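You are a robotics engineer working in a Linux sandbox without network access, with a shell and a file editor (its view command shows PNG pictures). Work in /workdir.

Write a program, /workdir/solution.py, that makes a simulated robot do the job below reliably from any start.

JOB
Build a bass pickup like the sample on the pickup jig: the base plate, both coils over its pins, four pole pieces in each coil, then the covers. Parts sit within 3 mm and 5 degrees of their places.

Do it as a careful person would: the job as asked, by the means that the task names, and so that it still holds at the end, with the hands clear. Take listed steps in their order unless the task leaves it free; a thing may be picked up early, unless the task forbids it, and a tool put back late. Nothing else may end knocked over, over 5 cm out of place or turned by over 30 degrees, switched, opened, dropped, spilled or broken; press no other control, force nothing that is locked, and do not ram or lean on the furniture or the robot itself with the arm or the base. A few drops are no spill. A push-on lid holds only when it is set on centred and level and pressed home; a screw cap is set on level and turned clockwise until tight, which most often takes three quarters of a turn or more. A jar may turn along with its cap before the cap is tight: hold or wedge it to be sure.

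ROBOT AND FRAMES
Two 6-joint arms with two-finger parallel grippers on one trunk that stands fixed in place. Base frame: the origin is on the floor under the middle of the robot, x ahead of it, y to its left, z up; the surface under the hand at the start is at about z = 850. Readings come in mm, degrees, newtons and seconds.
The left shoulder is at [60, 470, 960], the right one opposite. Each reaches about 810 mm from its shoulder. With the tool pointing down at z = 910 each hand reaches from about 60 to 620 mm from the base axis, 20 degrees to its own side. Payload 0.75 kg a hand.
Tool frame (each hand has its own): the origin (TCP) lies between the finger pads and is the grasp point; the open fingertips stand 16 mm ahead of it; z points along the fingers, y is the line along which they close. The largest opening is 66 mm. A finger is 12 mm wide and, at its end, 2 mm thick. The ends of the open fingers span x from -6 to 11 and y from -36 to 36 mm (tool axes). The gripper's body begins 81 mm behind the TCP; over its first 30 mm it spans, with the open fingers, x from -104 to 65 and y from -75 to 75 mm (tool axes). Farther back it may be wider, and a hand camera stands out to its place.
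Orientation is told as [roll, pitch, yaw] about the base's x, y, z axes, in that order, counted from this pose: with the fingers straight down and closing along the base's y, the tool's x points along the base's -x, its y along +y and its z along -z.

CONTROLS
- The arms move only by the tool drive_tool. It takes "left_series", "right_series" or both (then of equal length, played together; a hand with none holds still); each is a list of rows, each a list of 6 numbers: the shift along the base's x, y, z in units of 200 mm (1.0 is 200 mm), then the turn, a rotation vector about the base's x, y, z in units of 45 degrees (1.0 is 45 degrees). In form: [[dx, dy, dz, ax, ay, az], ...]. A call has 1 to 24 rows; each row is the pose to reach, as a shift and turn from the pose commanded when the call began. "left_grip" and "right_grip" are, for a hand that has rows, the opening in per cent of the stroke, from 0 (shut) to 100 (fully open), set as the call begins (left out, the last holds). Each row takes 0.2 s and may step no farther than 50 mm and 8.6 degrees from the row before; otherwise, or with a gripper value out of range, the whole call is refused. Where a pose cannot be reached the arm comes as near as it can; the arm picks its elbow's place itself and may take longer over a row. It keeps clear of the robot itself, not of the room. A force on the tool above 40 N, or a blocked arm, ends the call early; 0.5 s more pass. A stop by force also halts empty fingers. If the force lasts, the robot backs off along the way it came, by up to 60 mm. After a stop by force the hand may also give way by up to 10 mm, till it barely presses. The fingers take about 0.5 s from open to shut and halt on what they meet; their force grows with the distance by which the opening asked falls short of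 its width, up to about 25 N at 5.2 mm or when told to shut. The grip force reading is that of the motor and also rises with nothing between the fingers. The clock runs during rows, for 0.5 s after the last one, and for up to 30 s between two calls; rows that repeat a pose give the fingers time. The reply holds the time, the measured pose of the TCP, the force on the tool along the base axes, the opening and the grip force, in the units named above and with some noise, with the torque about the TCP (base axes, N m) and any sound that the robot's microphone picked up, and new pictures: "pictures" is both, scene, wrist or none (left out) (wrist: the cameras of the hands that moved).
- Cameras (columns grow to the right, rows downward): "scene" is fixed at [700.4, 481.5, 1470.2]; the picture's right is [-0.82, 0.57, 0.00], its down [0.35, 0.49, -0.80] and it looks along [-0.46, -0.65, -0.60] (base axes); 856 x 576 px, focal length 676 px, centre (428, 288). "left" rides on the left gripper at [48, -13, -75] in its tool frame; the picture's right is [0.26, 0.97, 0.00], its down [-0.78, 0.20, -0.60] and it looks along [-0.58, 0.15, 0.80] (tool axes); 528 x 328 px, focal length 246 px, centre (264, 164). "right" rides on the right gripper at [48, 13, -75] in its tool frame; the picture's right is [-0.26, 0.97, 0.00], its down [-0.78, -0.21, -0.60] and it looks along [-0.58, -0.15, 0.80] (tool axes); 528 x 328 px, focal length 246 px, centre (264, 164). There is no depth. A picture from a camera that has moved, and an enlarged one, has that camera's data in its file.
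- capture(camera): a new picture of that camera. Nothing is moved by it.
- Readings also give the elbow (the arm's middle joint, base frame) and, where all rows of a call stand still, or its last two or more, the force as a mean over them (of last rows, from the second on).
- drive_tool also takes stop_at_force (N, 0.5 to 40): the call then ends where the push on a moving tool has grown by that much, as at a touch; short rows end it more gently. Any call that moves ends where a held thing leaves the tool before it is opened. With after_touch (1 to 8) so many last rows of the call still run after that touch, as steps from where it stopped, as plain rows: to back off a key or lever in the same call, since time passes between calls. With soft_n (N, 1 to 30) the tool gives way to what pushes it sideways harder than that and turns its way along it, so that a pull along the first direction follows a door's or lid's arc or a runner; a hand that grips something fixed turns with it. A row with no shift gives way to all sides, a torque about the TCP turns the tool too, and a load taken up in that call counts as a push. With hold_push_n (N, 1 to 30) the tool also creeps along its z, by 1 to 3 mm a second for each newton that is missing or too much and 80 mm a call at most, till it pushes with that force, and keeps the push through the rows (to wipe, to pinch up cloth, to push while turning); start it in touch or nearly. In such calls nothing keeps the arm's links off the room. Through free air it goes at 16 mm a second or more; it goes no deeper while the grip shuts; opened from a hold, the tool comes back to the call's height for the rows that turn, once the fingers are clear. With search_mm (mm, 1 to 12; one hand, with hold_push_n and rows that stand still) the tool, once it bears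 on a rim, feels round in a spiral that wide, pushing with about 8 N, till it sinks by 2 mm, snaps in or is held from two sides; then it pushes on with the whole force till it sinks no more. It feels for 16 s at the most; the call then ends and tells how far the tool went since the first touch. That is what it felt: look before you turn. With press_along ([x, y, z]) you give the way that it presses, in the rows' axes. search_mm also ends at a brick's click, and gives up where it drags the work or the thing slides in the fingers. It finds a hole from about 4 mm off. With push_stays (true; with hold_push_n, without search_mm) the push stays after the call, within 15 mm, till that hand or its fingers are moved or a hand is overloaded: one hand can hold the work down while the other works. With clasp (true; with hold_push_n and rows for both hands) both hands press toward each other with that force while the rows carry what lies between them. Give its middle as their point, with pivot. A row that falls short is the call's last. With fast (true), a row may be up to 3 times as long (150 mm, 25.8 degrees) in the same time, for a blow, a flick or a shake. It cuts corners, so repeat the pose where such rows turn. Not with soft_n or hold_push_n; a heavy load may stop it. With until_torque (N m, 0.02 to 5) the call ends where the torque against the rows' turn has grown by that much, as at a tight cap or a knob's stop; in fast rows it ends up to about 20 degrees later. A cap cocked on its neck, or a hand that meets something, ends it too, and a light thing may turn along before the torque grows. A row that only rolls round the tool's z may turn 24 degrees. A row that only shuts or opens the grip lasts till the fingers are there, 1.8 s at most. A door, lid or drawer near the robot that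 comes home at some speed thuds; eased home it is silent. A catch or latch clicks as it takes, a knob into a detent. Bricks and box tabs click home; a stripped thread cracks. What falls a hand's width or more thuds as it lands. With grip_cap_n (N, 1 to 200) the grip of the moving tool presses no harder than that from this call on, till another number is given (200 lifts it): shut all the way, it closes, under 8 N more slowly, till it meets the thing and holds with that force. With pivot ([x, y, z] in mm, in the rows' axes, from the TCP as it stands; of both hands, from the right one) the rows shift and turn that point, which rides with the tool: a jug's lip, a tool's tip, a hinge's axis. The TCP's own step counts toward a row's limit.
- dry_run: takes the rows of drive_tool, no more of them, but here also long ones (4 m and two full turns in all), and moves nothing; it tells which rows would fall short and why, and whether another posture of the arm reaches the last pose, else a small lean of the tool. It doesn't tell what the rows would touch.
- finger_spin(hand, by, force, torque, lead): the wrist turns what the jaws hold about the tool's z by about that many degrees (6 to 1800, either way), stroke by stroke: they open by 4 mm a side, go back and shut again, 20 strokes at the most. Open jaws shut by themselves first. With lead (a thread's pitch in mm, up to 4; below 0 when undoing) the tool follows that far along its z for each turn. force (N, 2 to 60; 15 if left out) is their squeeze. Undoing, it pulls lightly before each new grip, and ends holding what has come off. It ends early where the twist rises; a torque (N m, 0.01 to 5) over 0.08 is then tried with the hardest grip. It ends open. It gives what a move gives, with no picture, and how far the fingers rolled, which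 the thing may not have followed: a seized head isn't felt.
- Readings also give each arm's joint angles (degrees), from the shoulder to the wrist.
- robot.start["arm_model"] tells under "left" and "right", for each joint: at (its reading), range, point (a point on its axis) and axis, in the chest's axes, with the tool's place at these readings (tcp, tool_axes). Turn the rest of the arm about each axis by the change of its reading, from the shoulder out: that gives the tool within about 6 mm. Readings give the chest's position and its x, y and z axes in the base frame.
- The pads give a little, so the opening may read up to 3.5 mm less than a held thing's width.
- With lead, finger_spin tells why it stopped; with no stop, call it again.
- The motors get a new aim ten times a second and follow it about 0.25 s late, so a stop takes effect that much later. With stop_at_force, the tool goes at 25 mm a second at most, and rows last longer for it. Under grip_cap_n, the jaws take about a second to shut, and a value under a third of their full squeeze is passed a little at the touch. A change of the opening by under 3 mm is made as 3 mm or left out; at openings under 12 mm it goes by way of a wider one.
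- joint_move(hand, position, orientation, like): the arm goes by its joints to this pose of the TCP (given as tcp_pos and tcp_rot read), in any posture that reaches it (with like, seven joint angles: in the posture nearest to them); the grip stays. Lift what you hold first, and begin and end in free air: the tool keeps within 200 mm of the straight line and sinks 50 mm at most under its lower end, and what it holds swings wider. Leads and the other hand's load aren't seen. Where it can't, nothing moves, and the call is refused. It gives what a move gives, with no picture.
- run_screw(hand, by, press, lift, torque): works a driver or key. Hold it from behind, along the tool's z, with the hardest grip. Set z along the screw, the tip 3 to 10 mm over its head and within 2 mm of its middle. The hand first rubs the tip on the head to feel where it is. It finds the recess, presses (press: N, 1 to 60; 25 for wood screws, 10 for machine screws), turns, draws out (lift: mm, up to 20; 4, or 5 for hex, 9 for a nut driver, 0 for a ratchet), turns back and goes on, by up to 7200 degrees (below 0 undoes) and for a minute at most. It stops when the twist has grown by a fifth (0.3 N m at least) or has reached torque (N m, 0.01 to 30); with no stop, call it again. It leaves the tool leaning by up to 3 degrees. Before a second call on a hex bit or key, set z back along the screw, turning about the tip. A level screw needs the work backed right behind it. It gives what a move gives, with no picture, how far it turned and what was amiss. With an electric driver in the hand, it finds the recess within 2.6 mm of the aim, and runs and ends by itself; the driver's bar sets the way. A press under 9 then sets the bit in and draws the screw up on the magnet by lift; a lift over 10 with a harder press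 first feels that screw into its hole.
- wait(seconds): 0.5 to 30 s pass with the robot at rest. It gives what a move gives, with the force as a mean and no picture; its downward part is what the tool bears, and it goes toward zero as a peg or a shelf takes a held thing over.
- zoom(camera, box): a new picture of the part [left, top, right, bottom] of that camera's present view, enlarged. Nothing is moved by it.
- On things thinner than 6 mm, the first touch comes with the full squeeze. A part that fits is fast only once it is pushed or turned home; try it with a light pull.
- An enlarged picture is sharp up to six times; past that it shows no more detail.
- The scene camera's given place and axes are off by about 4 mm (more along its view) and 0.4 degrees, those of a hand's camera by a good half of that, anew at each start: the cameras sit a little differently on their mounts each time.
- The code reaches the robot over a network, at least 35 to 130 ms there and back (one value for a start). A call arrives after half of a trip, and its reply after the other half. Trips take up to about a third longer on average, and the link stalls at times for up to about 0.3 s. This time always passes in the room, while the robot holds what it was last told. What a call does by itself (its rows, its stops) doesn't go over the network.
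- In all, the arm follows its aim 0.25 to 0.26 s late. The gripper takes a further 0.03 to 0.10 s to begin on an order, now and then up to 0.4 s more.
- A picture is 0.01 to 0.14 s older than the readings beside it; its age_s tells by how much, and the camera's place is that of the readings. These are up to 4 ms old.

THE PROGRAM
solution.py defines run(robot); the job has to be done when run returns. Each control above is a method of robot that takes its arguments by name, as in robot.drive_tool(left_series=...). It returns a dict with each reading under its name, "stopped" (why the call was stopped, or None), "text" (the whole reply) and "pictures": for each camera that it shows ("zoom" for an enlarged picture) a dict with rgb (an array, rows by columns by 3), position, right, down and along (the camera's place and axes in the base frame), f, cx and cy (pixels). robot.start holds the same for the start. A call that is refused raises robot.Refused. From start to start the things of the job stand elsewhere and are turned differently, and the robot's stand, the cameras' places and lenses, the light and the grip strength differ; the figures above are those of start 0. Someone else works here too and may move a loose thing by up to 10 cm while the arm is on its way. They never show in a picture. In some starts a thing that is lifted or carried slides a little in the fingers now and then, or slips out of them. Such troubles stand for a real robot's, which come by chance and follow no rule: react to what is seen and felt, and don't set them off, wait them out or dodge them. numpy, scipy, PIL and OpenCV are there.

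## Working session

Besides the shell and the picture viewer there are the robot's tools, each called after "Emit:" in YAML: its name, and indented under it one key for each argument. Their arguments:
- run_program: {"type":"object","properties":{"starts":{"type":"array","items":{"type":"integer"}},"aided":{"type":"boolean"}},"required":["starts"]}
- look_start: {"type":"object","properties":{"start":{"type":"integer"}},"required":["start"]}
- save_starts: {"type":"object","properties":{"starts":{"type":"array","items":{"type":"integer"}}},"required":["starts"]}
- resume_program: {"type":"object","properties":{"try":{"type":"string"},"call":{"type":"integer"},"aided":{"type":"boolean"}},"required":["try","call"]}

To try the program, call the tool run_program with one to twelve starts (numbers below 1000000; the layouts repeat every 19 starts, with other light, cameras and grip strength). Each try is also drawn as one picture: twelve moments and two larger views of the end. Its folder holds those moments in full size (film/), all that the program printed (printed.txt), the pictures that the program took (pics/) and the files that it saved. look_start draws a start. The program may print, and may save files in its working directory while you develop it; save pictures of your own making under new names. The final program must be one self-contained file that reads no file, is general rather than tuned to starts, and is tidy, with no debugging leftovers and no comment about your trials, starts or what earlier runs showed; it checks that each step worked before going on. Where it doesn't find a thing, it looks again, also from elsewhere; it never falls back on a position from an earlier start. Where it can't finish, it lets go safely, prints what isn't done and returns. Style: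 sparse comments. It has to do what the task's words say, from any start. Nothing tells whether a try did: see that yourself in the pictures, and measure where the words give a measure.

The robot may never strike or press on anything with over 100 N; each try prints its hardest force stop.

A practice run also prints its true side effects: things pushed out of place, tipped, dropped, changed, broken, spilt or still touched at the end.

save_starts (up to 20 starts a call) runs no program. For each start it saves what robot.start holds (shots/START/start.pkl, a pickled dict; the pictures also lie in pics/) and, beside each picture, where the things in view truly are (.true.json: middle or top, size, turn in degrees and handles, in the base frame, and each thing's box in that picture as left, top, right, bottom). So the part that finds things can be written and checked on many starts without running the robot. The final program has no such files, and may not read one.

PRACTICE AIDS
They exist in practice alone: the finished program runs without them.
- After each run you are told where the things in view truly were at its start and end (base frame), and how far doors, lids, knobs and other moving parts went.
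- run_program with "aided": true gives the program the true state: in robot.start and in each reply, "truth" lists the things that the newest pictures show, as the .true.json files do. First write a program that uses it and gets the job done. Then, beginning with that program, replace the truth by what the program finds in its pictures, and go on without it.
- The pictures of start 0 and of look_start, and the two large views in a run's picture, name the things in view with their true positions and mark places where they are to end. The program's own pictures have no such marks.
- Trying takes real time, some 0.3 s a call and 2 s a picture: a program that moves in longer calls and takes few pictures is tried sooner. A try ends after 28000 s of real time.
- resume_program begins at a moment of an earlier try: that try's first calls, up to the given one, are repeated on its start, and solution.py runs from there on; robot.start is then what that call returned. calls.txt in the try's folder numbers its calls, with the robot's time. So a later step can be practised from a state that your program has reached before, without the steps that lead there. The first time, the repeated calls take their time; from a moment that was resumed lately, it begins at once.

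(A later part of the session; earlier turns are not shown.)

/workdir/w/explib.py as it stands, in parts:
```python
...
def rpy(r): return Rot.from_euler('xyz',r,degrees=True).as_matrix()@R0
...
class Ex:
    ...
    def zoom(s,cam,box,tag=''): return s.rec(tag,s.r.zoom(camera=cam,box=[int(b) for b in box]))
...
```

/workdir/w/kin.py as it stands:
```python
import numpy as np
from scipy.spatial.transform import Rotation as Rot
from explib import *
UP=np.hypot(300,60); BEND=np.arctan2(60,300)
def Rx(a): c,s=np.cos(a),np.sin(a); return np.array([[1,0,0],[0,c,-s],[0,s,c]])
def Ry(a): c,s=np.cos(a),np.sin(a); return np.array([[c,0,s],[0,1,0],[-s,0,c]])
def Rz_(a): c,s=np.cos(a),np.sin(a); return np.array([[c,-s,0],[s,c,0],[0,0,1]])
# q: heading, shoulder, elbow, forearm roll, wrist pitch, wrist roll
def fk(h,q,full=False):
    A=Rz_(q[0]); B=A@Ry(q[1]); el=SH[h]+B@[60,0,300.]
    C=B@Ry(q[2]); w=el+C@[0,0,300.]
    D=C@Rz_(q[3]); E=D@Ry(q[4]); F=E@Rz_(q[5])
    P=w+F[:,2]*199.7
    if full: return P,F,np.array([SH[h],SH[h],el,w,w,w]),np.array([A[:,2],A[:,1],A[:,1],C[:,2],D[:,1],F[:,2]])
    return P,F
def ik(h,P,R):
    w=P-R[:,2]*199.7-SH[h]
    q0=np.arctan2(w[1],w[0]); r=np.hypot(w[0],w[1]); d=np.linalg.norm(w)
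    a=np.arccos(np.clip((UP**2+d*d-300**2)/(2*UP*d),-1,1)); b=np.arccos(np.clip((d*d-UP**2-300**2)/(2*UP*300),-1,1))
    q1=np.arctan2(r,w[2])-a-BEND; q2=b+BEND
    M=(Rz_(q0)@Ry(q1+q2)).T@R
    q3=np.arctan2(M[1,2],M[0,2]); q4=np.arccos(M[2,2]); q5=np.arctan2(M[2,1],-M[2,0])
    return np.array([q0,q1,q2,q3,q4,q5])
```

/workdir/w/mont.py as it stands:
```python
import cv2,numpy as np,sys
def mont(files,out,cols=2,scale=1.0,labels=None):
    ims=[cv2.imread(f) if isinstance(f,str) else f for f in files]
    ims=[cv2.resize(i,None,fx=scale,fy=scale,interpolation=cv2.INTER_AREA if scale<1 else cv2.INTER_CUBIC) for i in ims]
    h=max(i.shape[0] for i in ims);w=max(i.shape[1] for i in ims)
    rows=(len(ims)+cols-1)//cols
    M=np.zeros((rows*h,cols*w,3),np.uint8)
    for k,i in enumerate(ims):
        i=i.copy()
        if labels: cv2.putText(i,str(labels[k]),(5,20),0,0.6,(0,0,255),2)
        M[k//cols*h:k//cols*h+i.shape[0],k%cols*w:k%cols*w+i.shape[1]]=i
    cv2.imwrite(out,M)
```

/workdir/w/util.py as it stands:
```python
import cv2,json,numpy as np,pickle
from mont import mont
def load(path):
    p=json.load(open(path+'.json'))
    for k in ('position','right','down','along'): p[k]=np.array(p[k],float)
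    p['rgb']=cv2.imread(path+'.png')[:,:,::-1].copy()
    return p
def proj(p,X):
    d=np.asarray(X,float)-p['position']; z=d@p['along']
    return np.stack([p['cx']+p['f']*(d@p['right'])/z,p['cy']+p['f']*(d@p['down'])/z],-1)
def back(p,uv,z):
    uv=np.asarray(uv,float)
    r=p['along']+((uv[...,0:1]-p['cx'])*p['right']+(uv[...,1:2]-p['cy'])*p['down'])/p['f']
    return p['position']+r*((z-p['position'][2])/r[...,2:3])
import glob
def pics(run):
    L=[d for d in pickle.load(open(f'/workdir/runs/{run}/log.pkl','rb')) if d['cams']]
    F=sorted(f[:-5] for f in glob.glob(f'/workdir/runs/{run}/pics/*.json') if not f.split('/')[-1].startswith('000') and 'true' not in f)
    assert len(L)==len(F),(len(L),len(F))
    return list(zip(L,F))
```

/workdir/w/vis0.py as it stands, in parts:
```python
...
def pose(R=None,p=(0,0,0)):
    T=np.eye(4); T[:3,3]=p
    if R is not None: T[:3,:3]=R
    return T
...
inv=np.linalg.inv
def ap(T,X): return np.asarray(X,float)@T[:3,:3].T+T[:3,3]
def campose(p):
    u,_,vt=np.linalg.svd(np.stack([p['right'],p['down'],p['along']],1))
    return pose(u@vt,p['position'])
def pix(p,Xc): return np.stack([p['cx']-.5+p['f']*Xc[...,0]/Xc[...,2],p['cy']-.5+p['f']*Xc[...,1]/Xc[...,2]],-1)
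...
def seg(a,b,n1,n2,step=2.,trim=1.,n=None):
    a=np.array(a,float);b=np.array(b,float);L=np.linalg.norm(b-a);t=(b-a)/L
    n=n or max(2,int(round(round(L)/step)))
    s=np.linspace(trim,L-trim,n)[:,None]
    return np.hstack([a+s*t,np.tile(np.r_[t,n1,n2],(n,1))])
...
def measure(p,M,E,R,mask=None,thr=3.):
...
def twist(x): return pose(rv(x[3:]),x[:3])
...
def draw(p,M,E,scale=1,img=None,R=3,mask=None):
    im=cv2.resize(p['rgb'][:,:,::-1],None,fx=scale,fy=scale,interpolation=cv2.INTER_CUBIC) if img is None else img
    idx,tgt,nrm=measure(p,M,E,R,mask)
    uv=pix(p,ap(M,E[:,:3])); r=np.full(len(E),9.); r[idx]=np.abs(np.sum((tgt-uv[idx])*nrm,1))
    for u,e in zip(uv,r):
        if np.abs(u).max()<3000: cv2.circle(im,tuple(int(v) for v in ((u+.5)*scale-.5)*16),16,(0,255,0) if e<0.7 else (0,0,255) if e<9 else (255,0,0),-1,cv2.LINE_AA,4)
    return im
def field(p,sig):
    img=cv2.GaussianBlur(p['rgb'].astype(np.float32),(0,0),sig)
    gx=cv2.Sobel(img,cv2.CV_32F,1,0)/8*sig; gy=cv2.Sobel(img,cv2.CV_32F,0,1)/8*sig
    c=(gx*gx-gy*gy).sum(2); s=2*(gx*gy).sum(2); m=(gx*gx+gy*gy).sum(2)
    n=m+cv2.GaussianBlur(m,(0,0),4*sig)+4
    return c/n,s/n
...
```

View /workdir/w/m0.png

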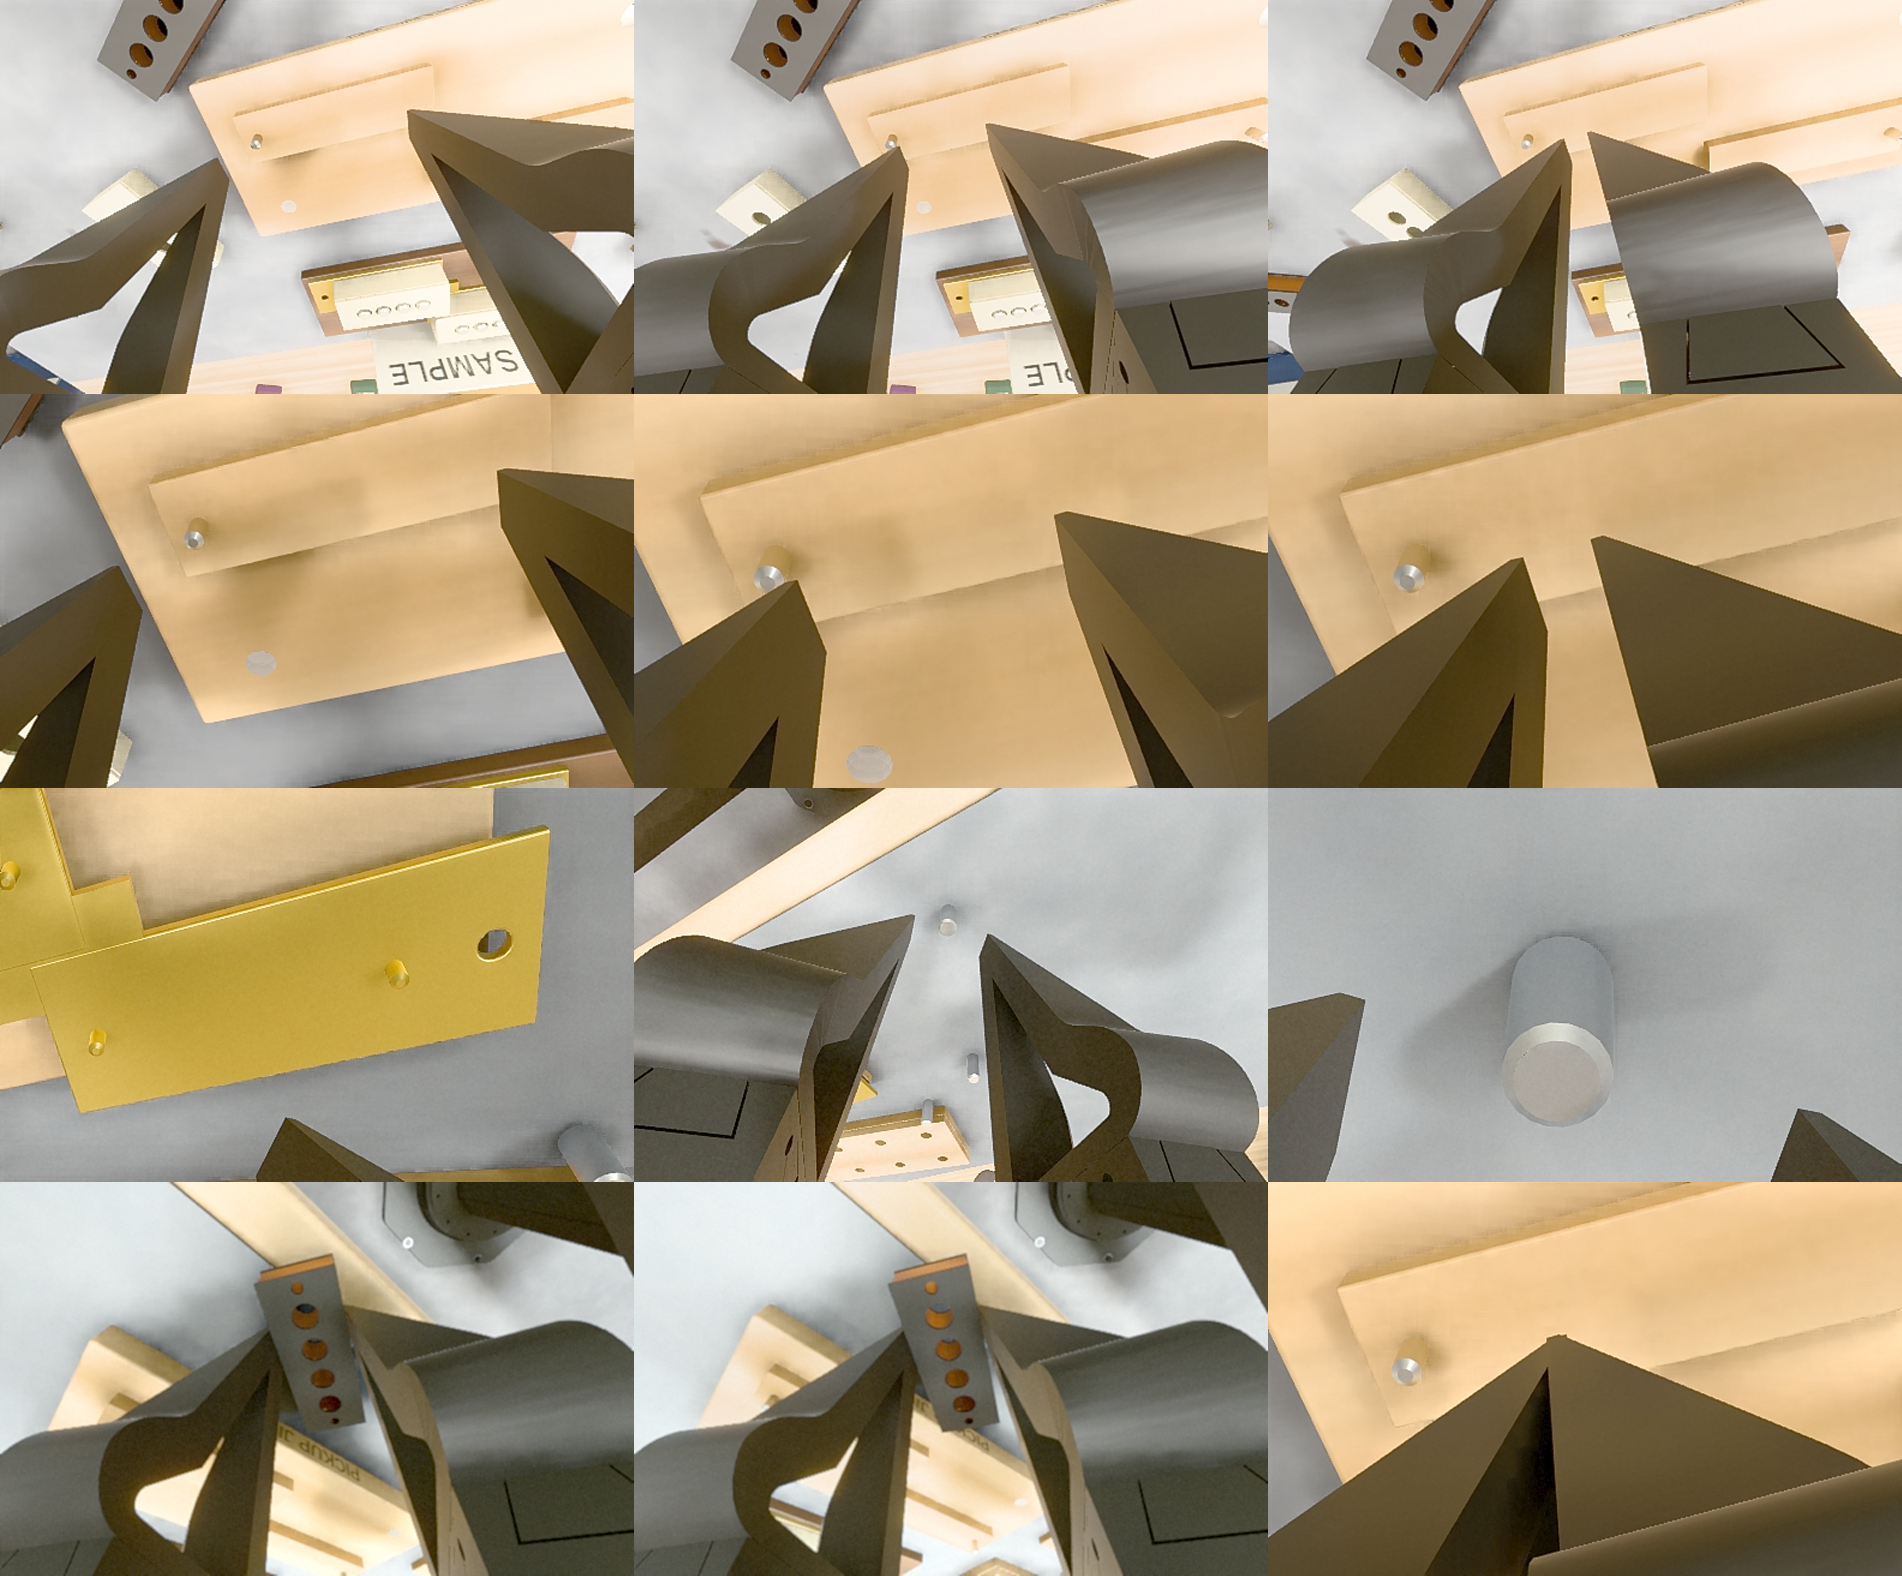

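```bash
cd /workdir/w; cat > fing.py <<'E'
from vis0 import *
from util import *
from kin import rpy
from scipy.optimize import least_squares
np.set_printoptions(precision=2,suppress=True,linewidth=200)
def mount(s):
    a=np.array([-47.6,-12.7*s,75.4]); 
    al=np.array([-.576,-.153*s,.803]); r=np.array([-.256*s,.967,0]); al/=np.linalg.norm(al); r-=al*(r@al); r/=np.linalg.norm(r)
    return pose(np.stack([r,np.cross(al,r),al],1),[47.6,12.7*s,-75.4])
X=mount(1)
def model(y,w):
    xf,xb,zt,th,ox,oy,bx,ix,iy=y; E=[]
    for s in (1,-1):
        A=np.array([xf,s*w/2,zt]);B=A+[0,s*th,0];C=np.array([xb,s*w/2,zt])
        up=np.array([0,0,-1.]); n=np.array([0,-s,0.])
        E+=[seg(A,B,up,up,n=3,trim=.5),seg(B,B+np.array([ox,s*oy,-1])*30,up,up,n=24),seg(A,C,n,n,n=12),seg(C,C+np.array([bx,s*iy,-1])*30,n,n,n=24),seg(A,A+np.array([ix,s*iy,-1])*30,-n,-n,n=24)]
    return np.vstack(E)
if __name__=='__main__':
  P=pics('004_start10'); M=inv(X)
  pts={18:(66.1,{-1:[(119,173),(110,173),(141,214),(0,233),(107,393)],1:[(498,76),(507,75),(501,132),(633,86),(633,366)]}),
  22:(29.9,{-1:[(164,186),(155,187),(192,258),(0,286),(178,393)],1:[(421,121),(433,118),(436,200),(633,159),(501,393)]}),
  26:(8.1,{-1:[(255,164),(243,167),(279,238),(0,340),(275,393)],1:[(323,145),(335,142),None,(633,239),None]})}
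  L={k:load(P[k][1]) for k in pts}
  def res(y):
    xf,xb,zt,th,ox,oy,bx=y[:7]; o=[y[7:]*.1]
    for k,(w,D) in pts.items():
      for s,U in D.items():
        A=np.array([xf,s*w/2,zt]);B=A+[0,s*th,0];C=np.array([xb,s*w/2,zt])
        pr=lambda Y:pix(L[k],ap(M,Y+[0,y[7],0]))
        for Y,u in zip((A,B,C),U):
            if u: o.append(pr(Y)-np.array(u)/1.2)
        for Y,d,u in ((B,[ox,s*oy,-1],U[3]),(C,[bx,0,-1],U[4])):
            if u: a=pr(Y);t=pr(Y+np.array(d)*10)-a;t/=np.linalg.norm(t); e=np.array(u)/1.2-a; o.append([t[0]*e[1]-t[1]*e[0]])
    return np.concatenate(o)
  s=least_squares(res,[6,-6,16,2,.3,.3,-.2,0]); print(s.x,s.fun)
  y0=np.r_[s.x[:7],0.3,0]
  V=[]
  for i,r in enumerate((10,4,6,7,12)):
    P=pics(f'004_start{r}')
    for k,(d,f) in enumerate(P):
        if d['tag']=='finger' and 'zoom' in f and P[k-1][0]['right_grip_width']>5: V.append((i,load(f),P[k-1][0]['right_grip_width']))
  z=np.r_[y0,np.zeros(30)]
  for i in range(5):
    _,p,w=[v for v in V if v[0]==i][2]; E=model(y0,w)[:,:]; 
    M=inv(X); c,s_=field(p,3); best=None
    for dx in np.arange(-4,4,.4):
      for dy in np.arange(-4,4,.4):
        Y=ap(M,E[:,:3]+[dx,dy,0]); uv=pix(p,Y); t=pix(p,Y+.1*E[:,3:6]@M[:3,:3].T)-uv; a=2*np.arctan2(t[:,1],t[:,0]); u=uv.astype(np.float32)[None]
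        sc=-(cv2.remap(c,u,None,1)@np.cos(a)+cv2.remap(s_,u,None,1)@np.sin(a))[0]
        if best is None or sc>best[0]: best=(sc,dx,dy)
    z[9+6*i:11+6*i]=best[1:]
  for R in (12,8,6,4,3,3):
    obs=[measure(p,inv(X)@twist(z[9+6*i:15+6*i]),model(z[:9],w),R,thr=6) for i,p,w in V]
    def res(z):
        o=[z[9:]/np.tile([2,2,2,.004,.004,.004],5)*.3,(z[:9]-y0)*.1]
        for (i,p,w),(idx,tg,n) in zip(V,obs): o.append(np.sum((tg-pix(p,ap(inv(X)@twist(z[9+6*i:15+6*i]),model(z[:9],w)[idx,:3])))*n,1))
        return np.concatenate(o)
    s=least_squares(res,z,loss='cauchy',f_scale=R*.2,x_scale='jac',max_nfev=15); z=s.x
    print(z[:9].round(3).tolist(),np.median(np.abs(s.fun)))
  print(z[9:].reshape(5,6)*[1,1,1,57,57,57])
  mont([draw(p,inv(X)@twist(z[9+6*i:15+6*i]),model(z[:9],w)) for i,p,w in V[::2][:12]],'m0.png',4,0.9)
E
python3 fing.py; python3 -c "
import pickle,numpy as np
from vis0 import *
from kin import rpy
for i in range(0,19,3):
    s=pickle.load(open(f'../shots/{i}/start.pkl','rb'))
    for h in ('left','right'):
        X=inv(pose(rpy(s[h+'_tcp_rot']),s[h+'_tcp_pos']))@campose(s['pictures'][h]); print(i,h,X[:3,3].round(2),X[:3,2].round(4),X[:3,0].round(4),s['pictures'][h]['f'],s['pictures']['scene']['f'])
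print([(j['range']) for j in s['arm_model']['right']['joints']] if 'joints' in s['arm_model']['right'] else s['arm_model']['right'])
"
```

```text
[ 7.78 -2.   15.28  1.1   0.16  0.5  -0.13 -0.72] [ -0.07  -1.76  -1.73   0.95  -0.54  -0.09   1.96   2.29 -11.8    3.64  -0.13   2.07  -0.76   4.81  -0.52  -0.64  -9.79  -0.04  -0.75  -0.14   0.29   0.9   -0.88   0.29   0.58   3.29  -0.23   1.67
   0.2    4.05  -0.5   -1.82 -12.36   1.08  -1.39   3.22  -1.96   1.57  -1.21  -2.36   5.95   3.3   -0.09   1.39   0.42   0.2 ]
[7.914, -2.041, 16.109, 1.601, 0.198, 0.441, -0.293, 0.361, 0.069] 0.22406140195016544
[7.949, -2.053, 16.118, 1.561, 0.193, 0.445, -0.339, 0.318, 0.089] 0.15763730439442547
[7.952, -2.052, 16.121, 1.565, 0.193, 0.445, -0.342, 0.233, 0.09] 0.14637831705303248
[7.952, -2.052, 16.121, 1.565, 0.193, 0.445, -0.342, 0.079, 0.09] 0.14655816862079263
[7.889, -2.103, 16.263, 1.587, 0.194, 0.442, -0.341, 0.3, 0.09] 0.14164846874429698
[7.889, -2.102, 16.264, 1.588, 0.194, 0.442, -0.341, 0.21, 0.09] 0.1411861987603318
[[-0.75 -1.3   0.78  0.1  -0.14 -0.08]
 [-0.74  0.81  2.55  0.1  -0.17 -0.21]
 [-0.63 -0.31  2.27  0.01 -0.24  0.06]
 [ 0.39 -0.65 -3.09  0.08 -0.11 -0.23]
 [ 2.11  0.49 -3.08  0.14  0.03 -0.14]]
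0 left [ 46.63 -12.05 -74.37] [-0.5763  0.1525  0.8029] [ 2.550e-01  9.669e-01 -6.000e-04] 246.3 675.6
0 right [ 47.81  12.68 -75.42] [-0.5761 -0.1523  0.8031] [-2.561e-01  9.666e-01 -3.000e-04] 246.3 675.6
3 left [ 49.07 -12.93 -74.25] [-0.5769  0.1525  0.8025] [ 2.547e-01  9.670e-01 -7.000e-04] 246.3 668.1
3 right [ 48.11  12.41 -75.56] [-0.5764 -0.1536  0.8026] [-2.571e-01  9.664e-01  2.000e-04] 246.3 668.1
6 left [ 47.47 -10.72 -74.02] [-0.5775  0.1518  0.8022] [0.2556 0.9668 0.001 ] 246.3 790.0
6 right [ 47.69  13.09 -75.78] [-0.5766 -0.1535  0.8025] [-2.569e-01  9.664e-01  2.000e-04] 246.3 790.0
9 left [ 47.03 -11.41 -74.02] [-0.5793  0.1517  0.8009] [2.540e-01 9.672e-01 5.000e-04] 246.3 657.6
9 right [ 47.45  12.81 -75.54] [-0.5776 -0.1528  0.8019] [-0.2576  0.9662 -0.0014] 246.3 657.6
12 left [ 49.03 -12.19 -74.22] [-0.5762  0.1523  0.803 ] [2.562e-01 9.666e-01 5.000e-04] 246.3 791.3
12 right [ 47.88  12.58 -75.57] [-0.5759 -0.1535  0.803 ] [-0.2563  0.9666  0.001 ] 246.3 791.3
15 left [ 47.06 -14.11 -74.16] [-0.5771  0.1516  0.8025] [0.2561 0.9666 0.0016] 246.3 791.3
15 right [ 47.37  12.36 -75.51] [-0.5767 -0.1532  0.8025] [-2.561e-01  9.666e-01  5.000e-04] 246.3 791.3
18 left [ 49.58 -13.51 -73.95] [-0.5756  0.1541  0.8031] [ 0.2561  0.9667 -0.002 ] 246.3 638.2
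18 right [ 47.86  12.66 -75.68] [-0.5754 -0.1503  0.804 ] [-0.256   0.9667 -0.0025] 246.3 638.2
{'at': [61.94, 26.28, 0.0, 51.29, 0.0, 103.39, 61.62], 'range': [[-175.0, 175.0], [-104.0, 70.0], [0.0, 0.0], [2.0, 178.0], [-175.0, 175.0], [-105.0, 126.0], [-175.0, 175.0]], 'point': [[60.0, -470.0, -48.1], [60.0, -470.0, 0.0], [60.0, -470.0, 0.0], [147.6, -305.7, 242.6], [239.5, -133.3, 285.6], [285.4, -47.1, 307.2], [284.6, -48.7, 202.4]], 'axis': [[0.0, 0.0, 1.0], [-0.8824, 0.4704, 0.0], [0.0, 0.0, 0.0], [-0.8824, 0.4704, 0.0], [0.4594, 0.8618, 0.2152], [-0.8824, 0.4704, 0.0], [-0.0079, -0.0149, -0.9999]], 'slides': [False, False, False, False, False, False, False], 'tcp': [283.9, -50.1, 107.5], 'tool_axes': [[-1.0, -0.0047, 0.0072], [-0.0048, 0.9999, -0.0149], [-0.0071, -0.0149, -0.9999]]}
```

View /workdir/w/m0.png

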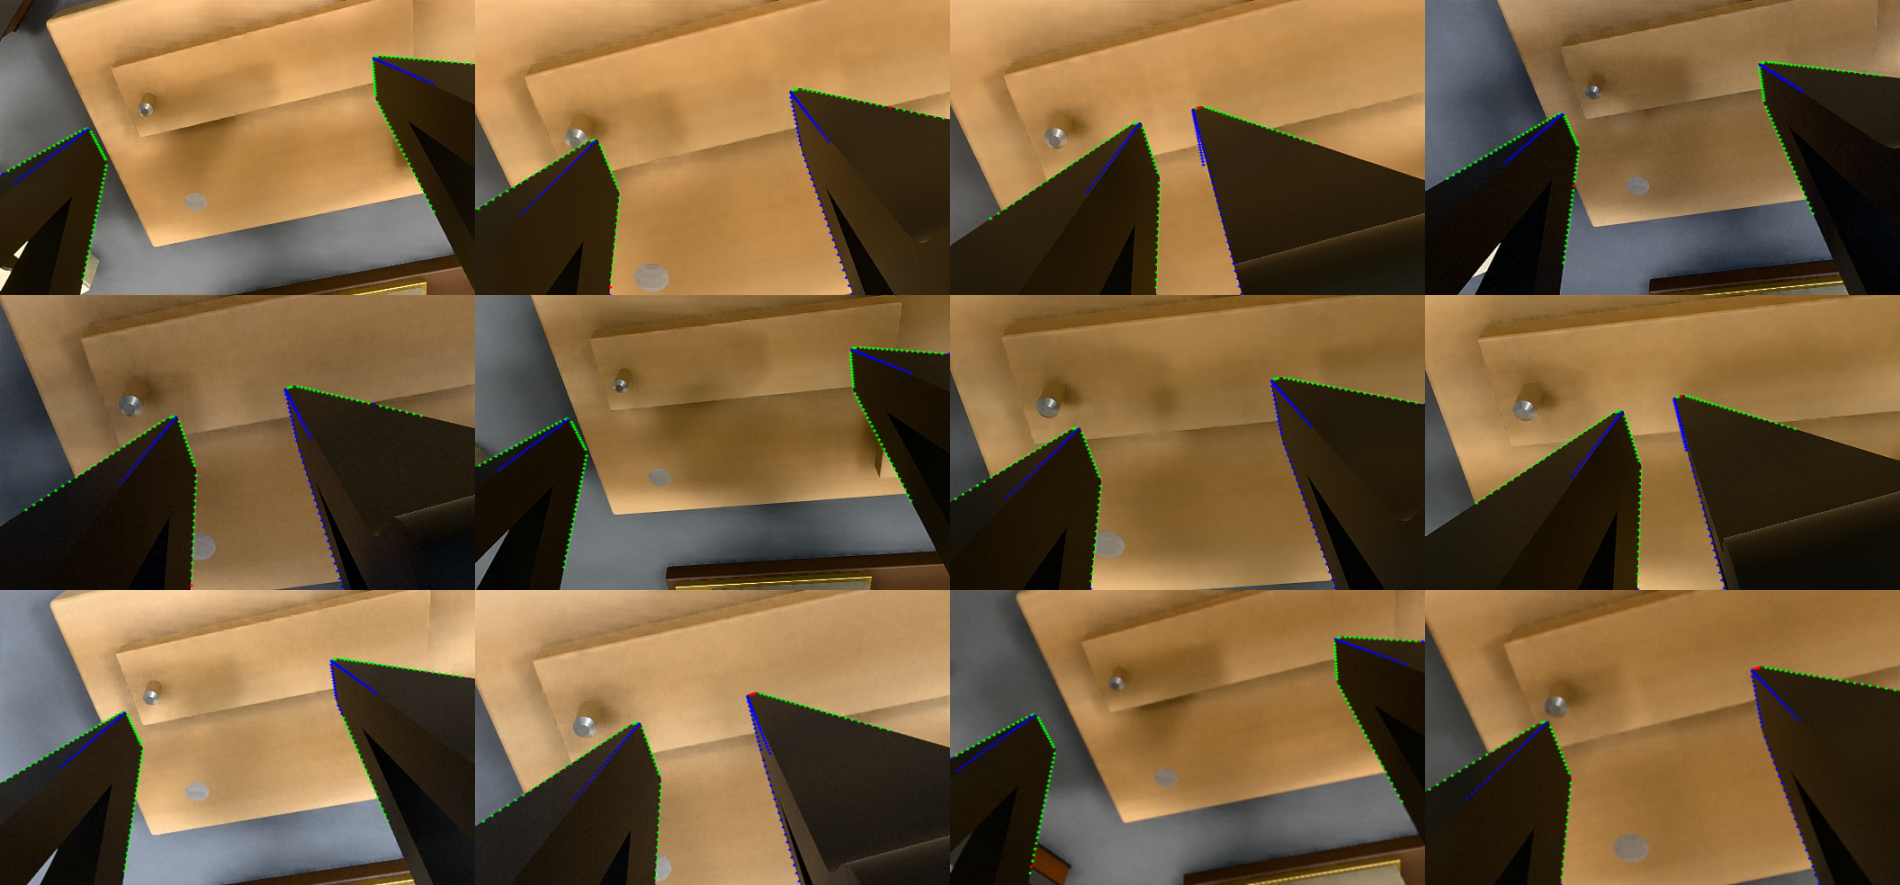

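```bash
cd /workdir
cat > solution.py <<'E'
import numpy as np, pickle
from scipy.spatial.transform import Rotation as Rot
R0=np.diag([-1.,1,-1])
SH={'left':np.array([60,470,960.]),'right':np.array([60,-470,960.])}
def rpy(r): return Rot.from_euler('xyz',r,degrees=True).as_matrix()@R0
UP=np.hypot(300,60); BEND=np.arctan2(60,300)
def Ry(a): c,s=np.cos(a),np.sin(a); return np.array([[c,0,s],[0,1,0],[-s,0,c]])
def Rz(a): c,s=np.cos(a),np.sin(a); return np.array([[c,-s,0],[s,c,0],[0,0,1]])
def fk(h,q):
    A=Rz(q[0]); B=A@Ry(q[1]); el=SH[h]+B@[60,0,300.]
    C=B@Ry(q[2]); w=el+C@[0,0,300.]
    F=C@Rz(q[3])@Ry(q[4])@Rz(q[5])
    return w+F[:,2]*199.7,F
def ik(h,P,R):
    w=P-R[:,2]*199.7-SH[h]
    q0=np.arctan2(w[1],w[0]); r=np.hypot(w[0],w[1]); d=np.linalg.norm(w)
    a=np.arccos(np.clip((UP**2+d*d-300**2)/(2*UP*d),-1,1)); b=np.arccos(np.clip((d*d-UP**2-300**2)/(2*UP*300),-1,1))
    q1=np.arctan2(r,w[2])-a-BEND; q2=b+BEND
    M=(Rz(q0)@Ry(q1+q2)).T@R
    return np.array([q0,q1,q2,np.arctan2(M[1,2],M[0,2]),np.arccos(M[2,2]),np.arctan2(M[2,1],-M[2,0])])
LOG=[]
class Arm:
    def __init__(s,robot,h):
        s.r,s.h=robot,h; s.read(robot.start)
        s.lag=np.radians([[-.15,-1.4,-.7,-.15,-.15,-.12],[.15,-.1,-.1,.15,.15,.12]])
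    def read(s,r):
        s.p=np.array(r[s.h+'_tcp_pos']); s.q=ik(s.h,s.p,rpy(r[s.h+'_tcp_rot'])); s.last=r
    def send(s,qc):
        P,R=fk(s.h,qc); d=np.degrees(qc)*([-1,1,1,-1,1,-1] if s.h=='left' else 1)
        r=s.r.joint_move(hand=s.h,position=P.tolist(),orientation=Rot.from_matrix(R@R0.T).as_euler('xyz',degrees=True).tolist(),like=[d[0],d[1],0,d[2],d[3],d[4],d[5]])
        s.read(r); return r
    def go(s,P,R,tag,wait=False):
        q=ik(s.h,P,R); d=q-s.q; q0=s.q
        k=np.clip(d/np.radians(0.05),-1,1)
        qc=q+s.lag.mean(0)+k*(s.lag[1]-s.lag[0])/2
        t0=s.last['t']; r=s.send(qc); q1=s.q; p1=s.p
        if wait: s.read(s.r.wait(seconds=0.5))
        for j in range(6):
            if abs(s.q[j]-q0[j])>np.radians(.25) and (s.q[j]-q0[j])*d[j]>0:
                i=int(d[j]>0); s.lag[i,j]+=0.5*(qc[j]-s.q[j]-s.lag[i,j])
        LOG.append(dict(h=s.h,tag=tag,P=P,q=q,qc=qc,q0=q0,q1=q1,q2=s.q,p1=p1,p2=s.p,dt=r['t']-t0,j=r[s.h+'_joint angles'],lag=s.lag.copy(),text=r['text']))
def run(robot):
    A={h:Arm(robot,h) for h in SH}
    for h,y in (('left',420),('right',-520)): A[h].go(np.array([250,y,1080.]),R0,'park')
    p=robot.capture(camera='scene')['pictures']['scene']
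    X=np.array([[x,y,860] for x in np.arange(200,660,20) for y in np.arange(-620,420,20)])-p['position']
    uv=np.stack([X@p['right'],X@p['down']],1)/(X@p['along'])[:,None]*p['f']+[p['cx'],p['cy']]
    for i in range(3):
        for j in range(3):
            b=[i*285,j*192,i*285+285,j*192+192]
            if ((uv>b[:2])&(uv<b[2:])).all(1).any(): robot.zoom(camera='scene',box=b)
    rng=np.random.default_rng(int(A['left'].p[0]*10))
    for h in ('right','left'):
        a=A[h]; sg=1 if h=='left' else -1
        for n in range(4):
            P=np.array([rng.uniform(300,430),sg*rng.uniform(60,250),965.]); R=Rz(rng.choice([-1.57,1.57]))@R0
            w=n%2==1
            a.go(P+[0,0,50],R,'far',w); a.go(P+[0,0,15],R,'near',w)
            P=P+np.r_[rng.normal(0,1.2,2),0]
            for k in range(3): a.go(P+[0,0,15-(2*k+2)*(n>1)],R,'fix%d'%k,w)
            for z in (4,0,-6): a.go(P+[0,0,z],R,'down%d'%z,w)
            a.go(P+[0,0,50],R,'up',w)
        a.go(np.array([250,sg*470,1080.]),R0,'park')
    pickle.dump(LOG,open('servo.pkl','wb'))
E
df -h /workdir | tail -1
```

```text
/dev/vda        252G  1.7G   80G   3% /
```

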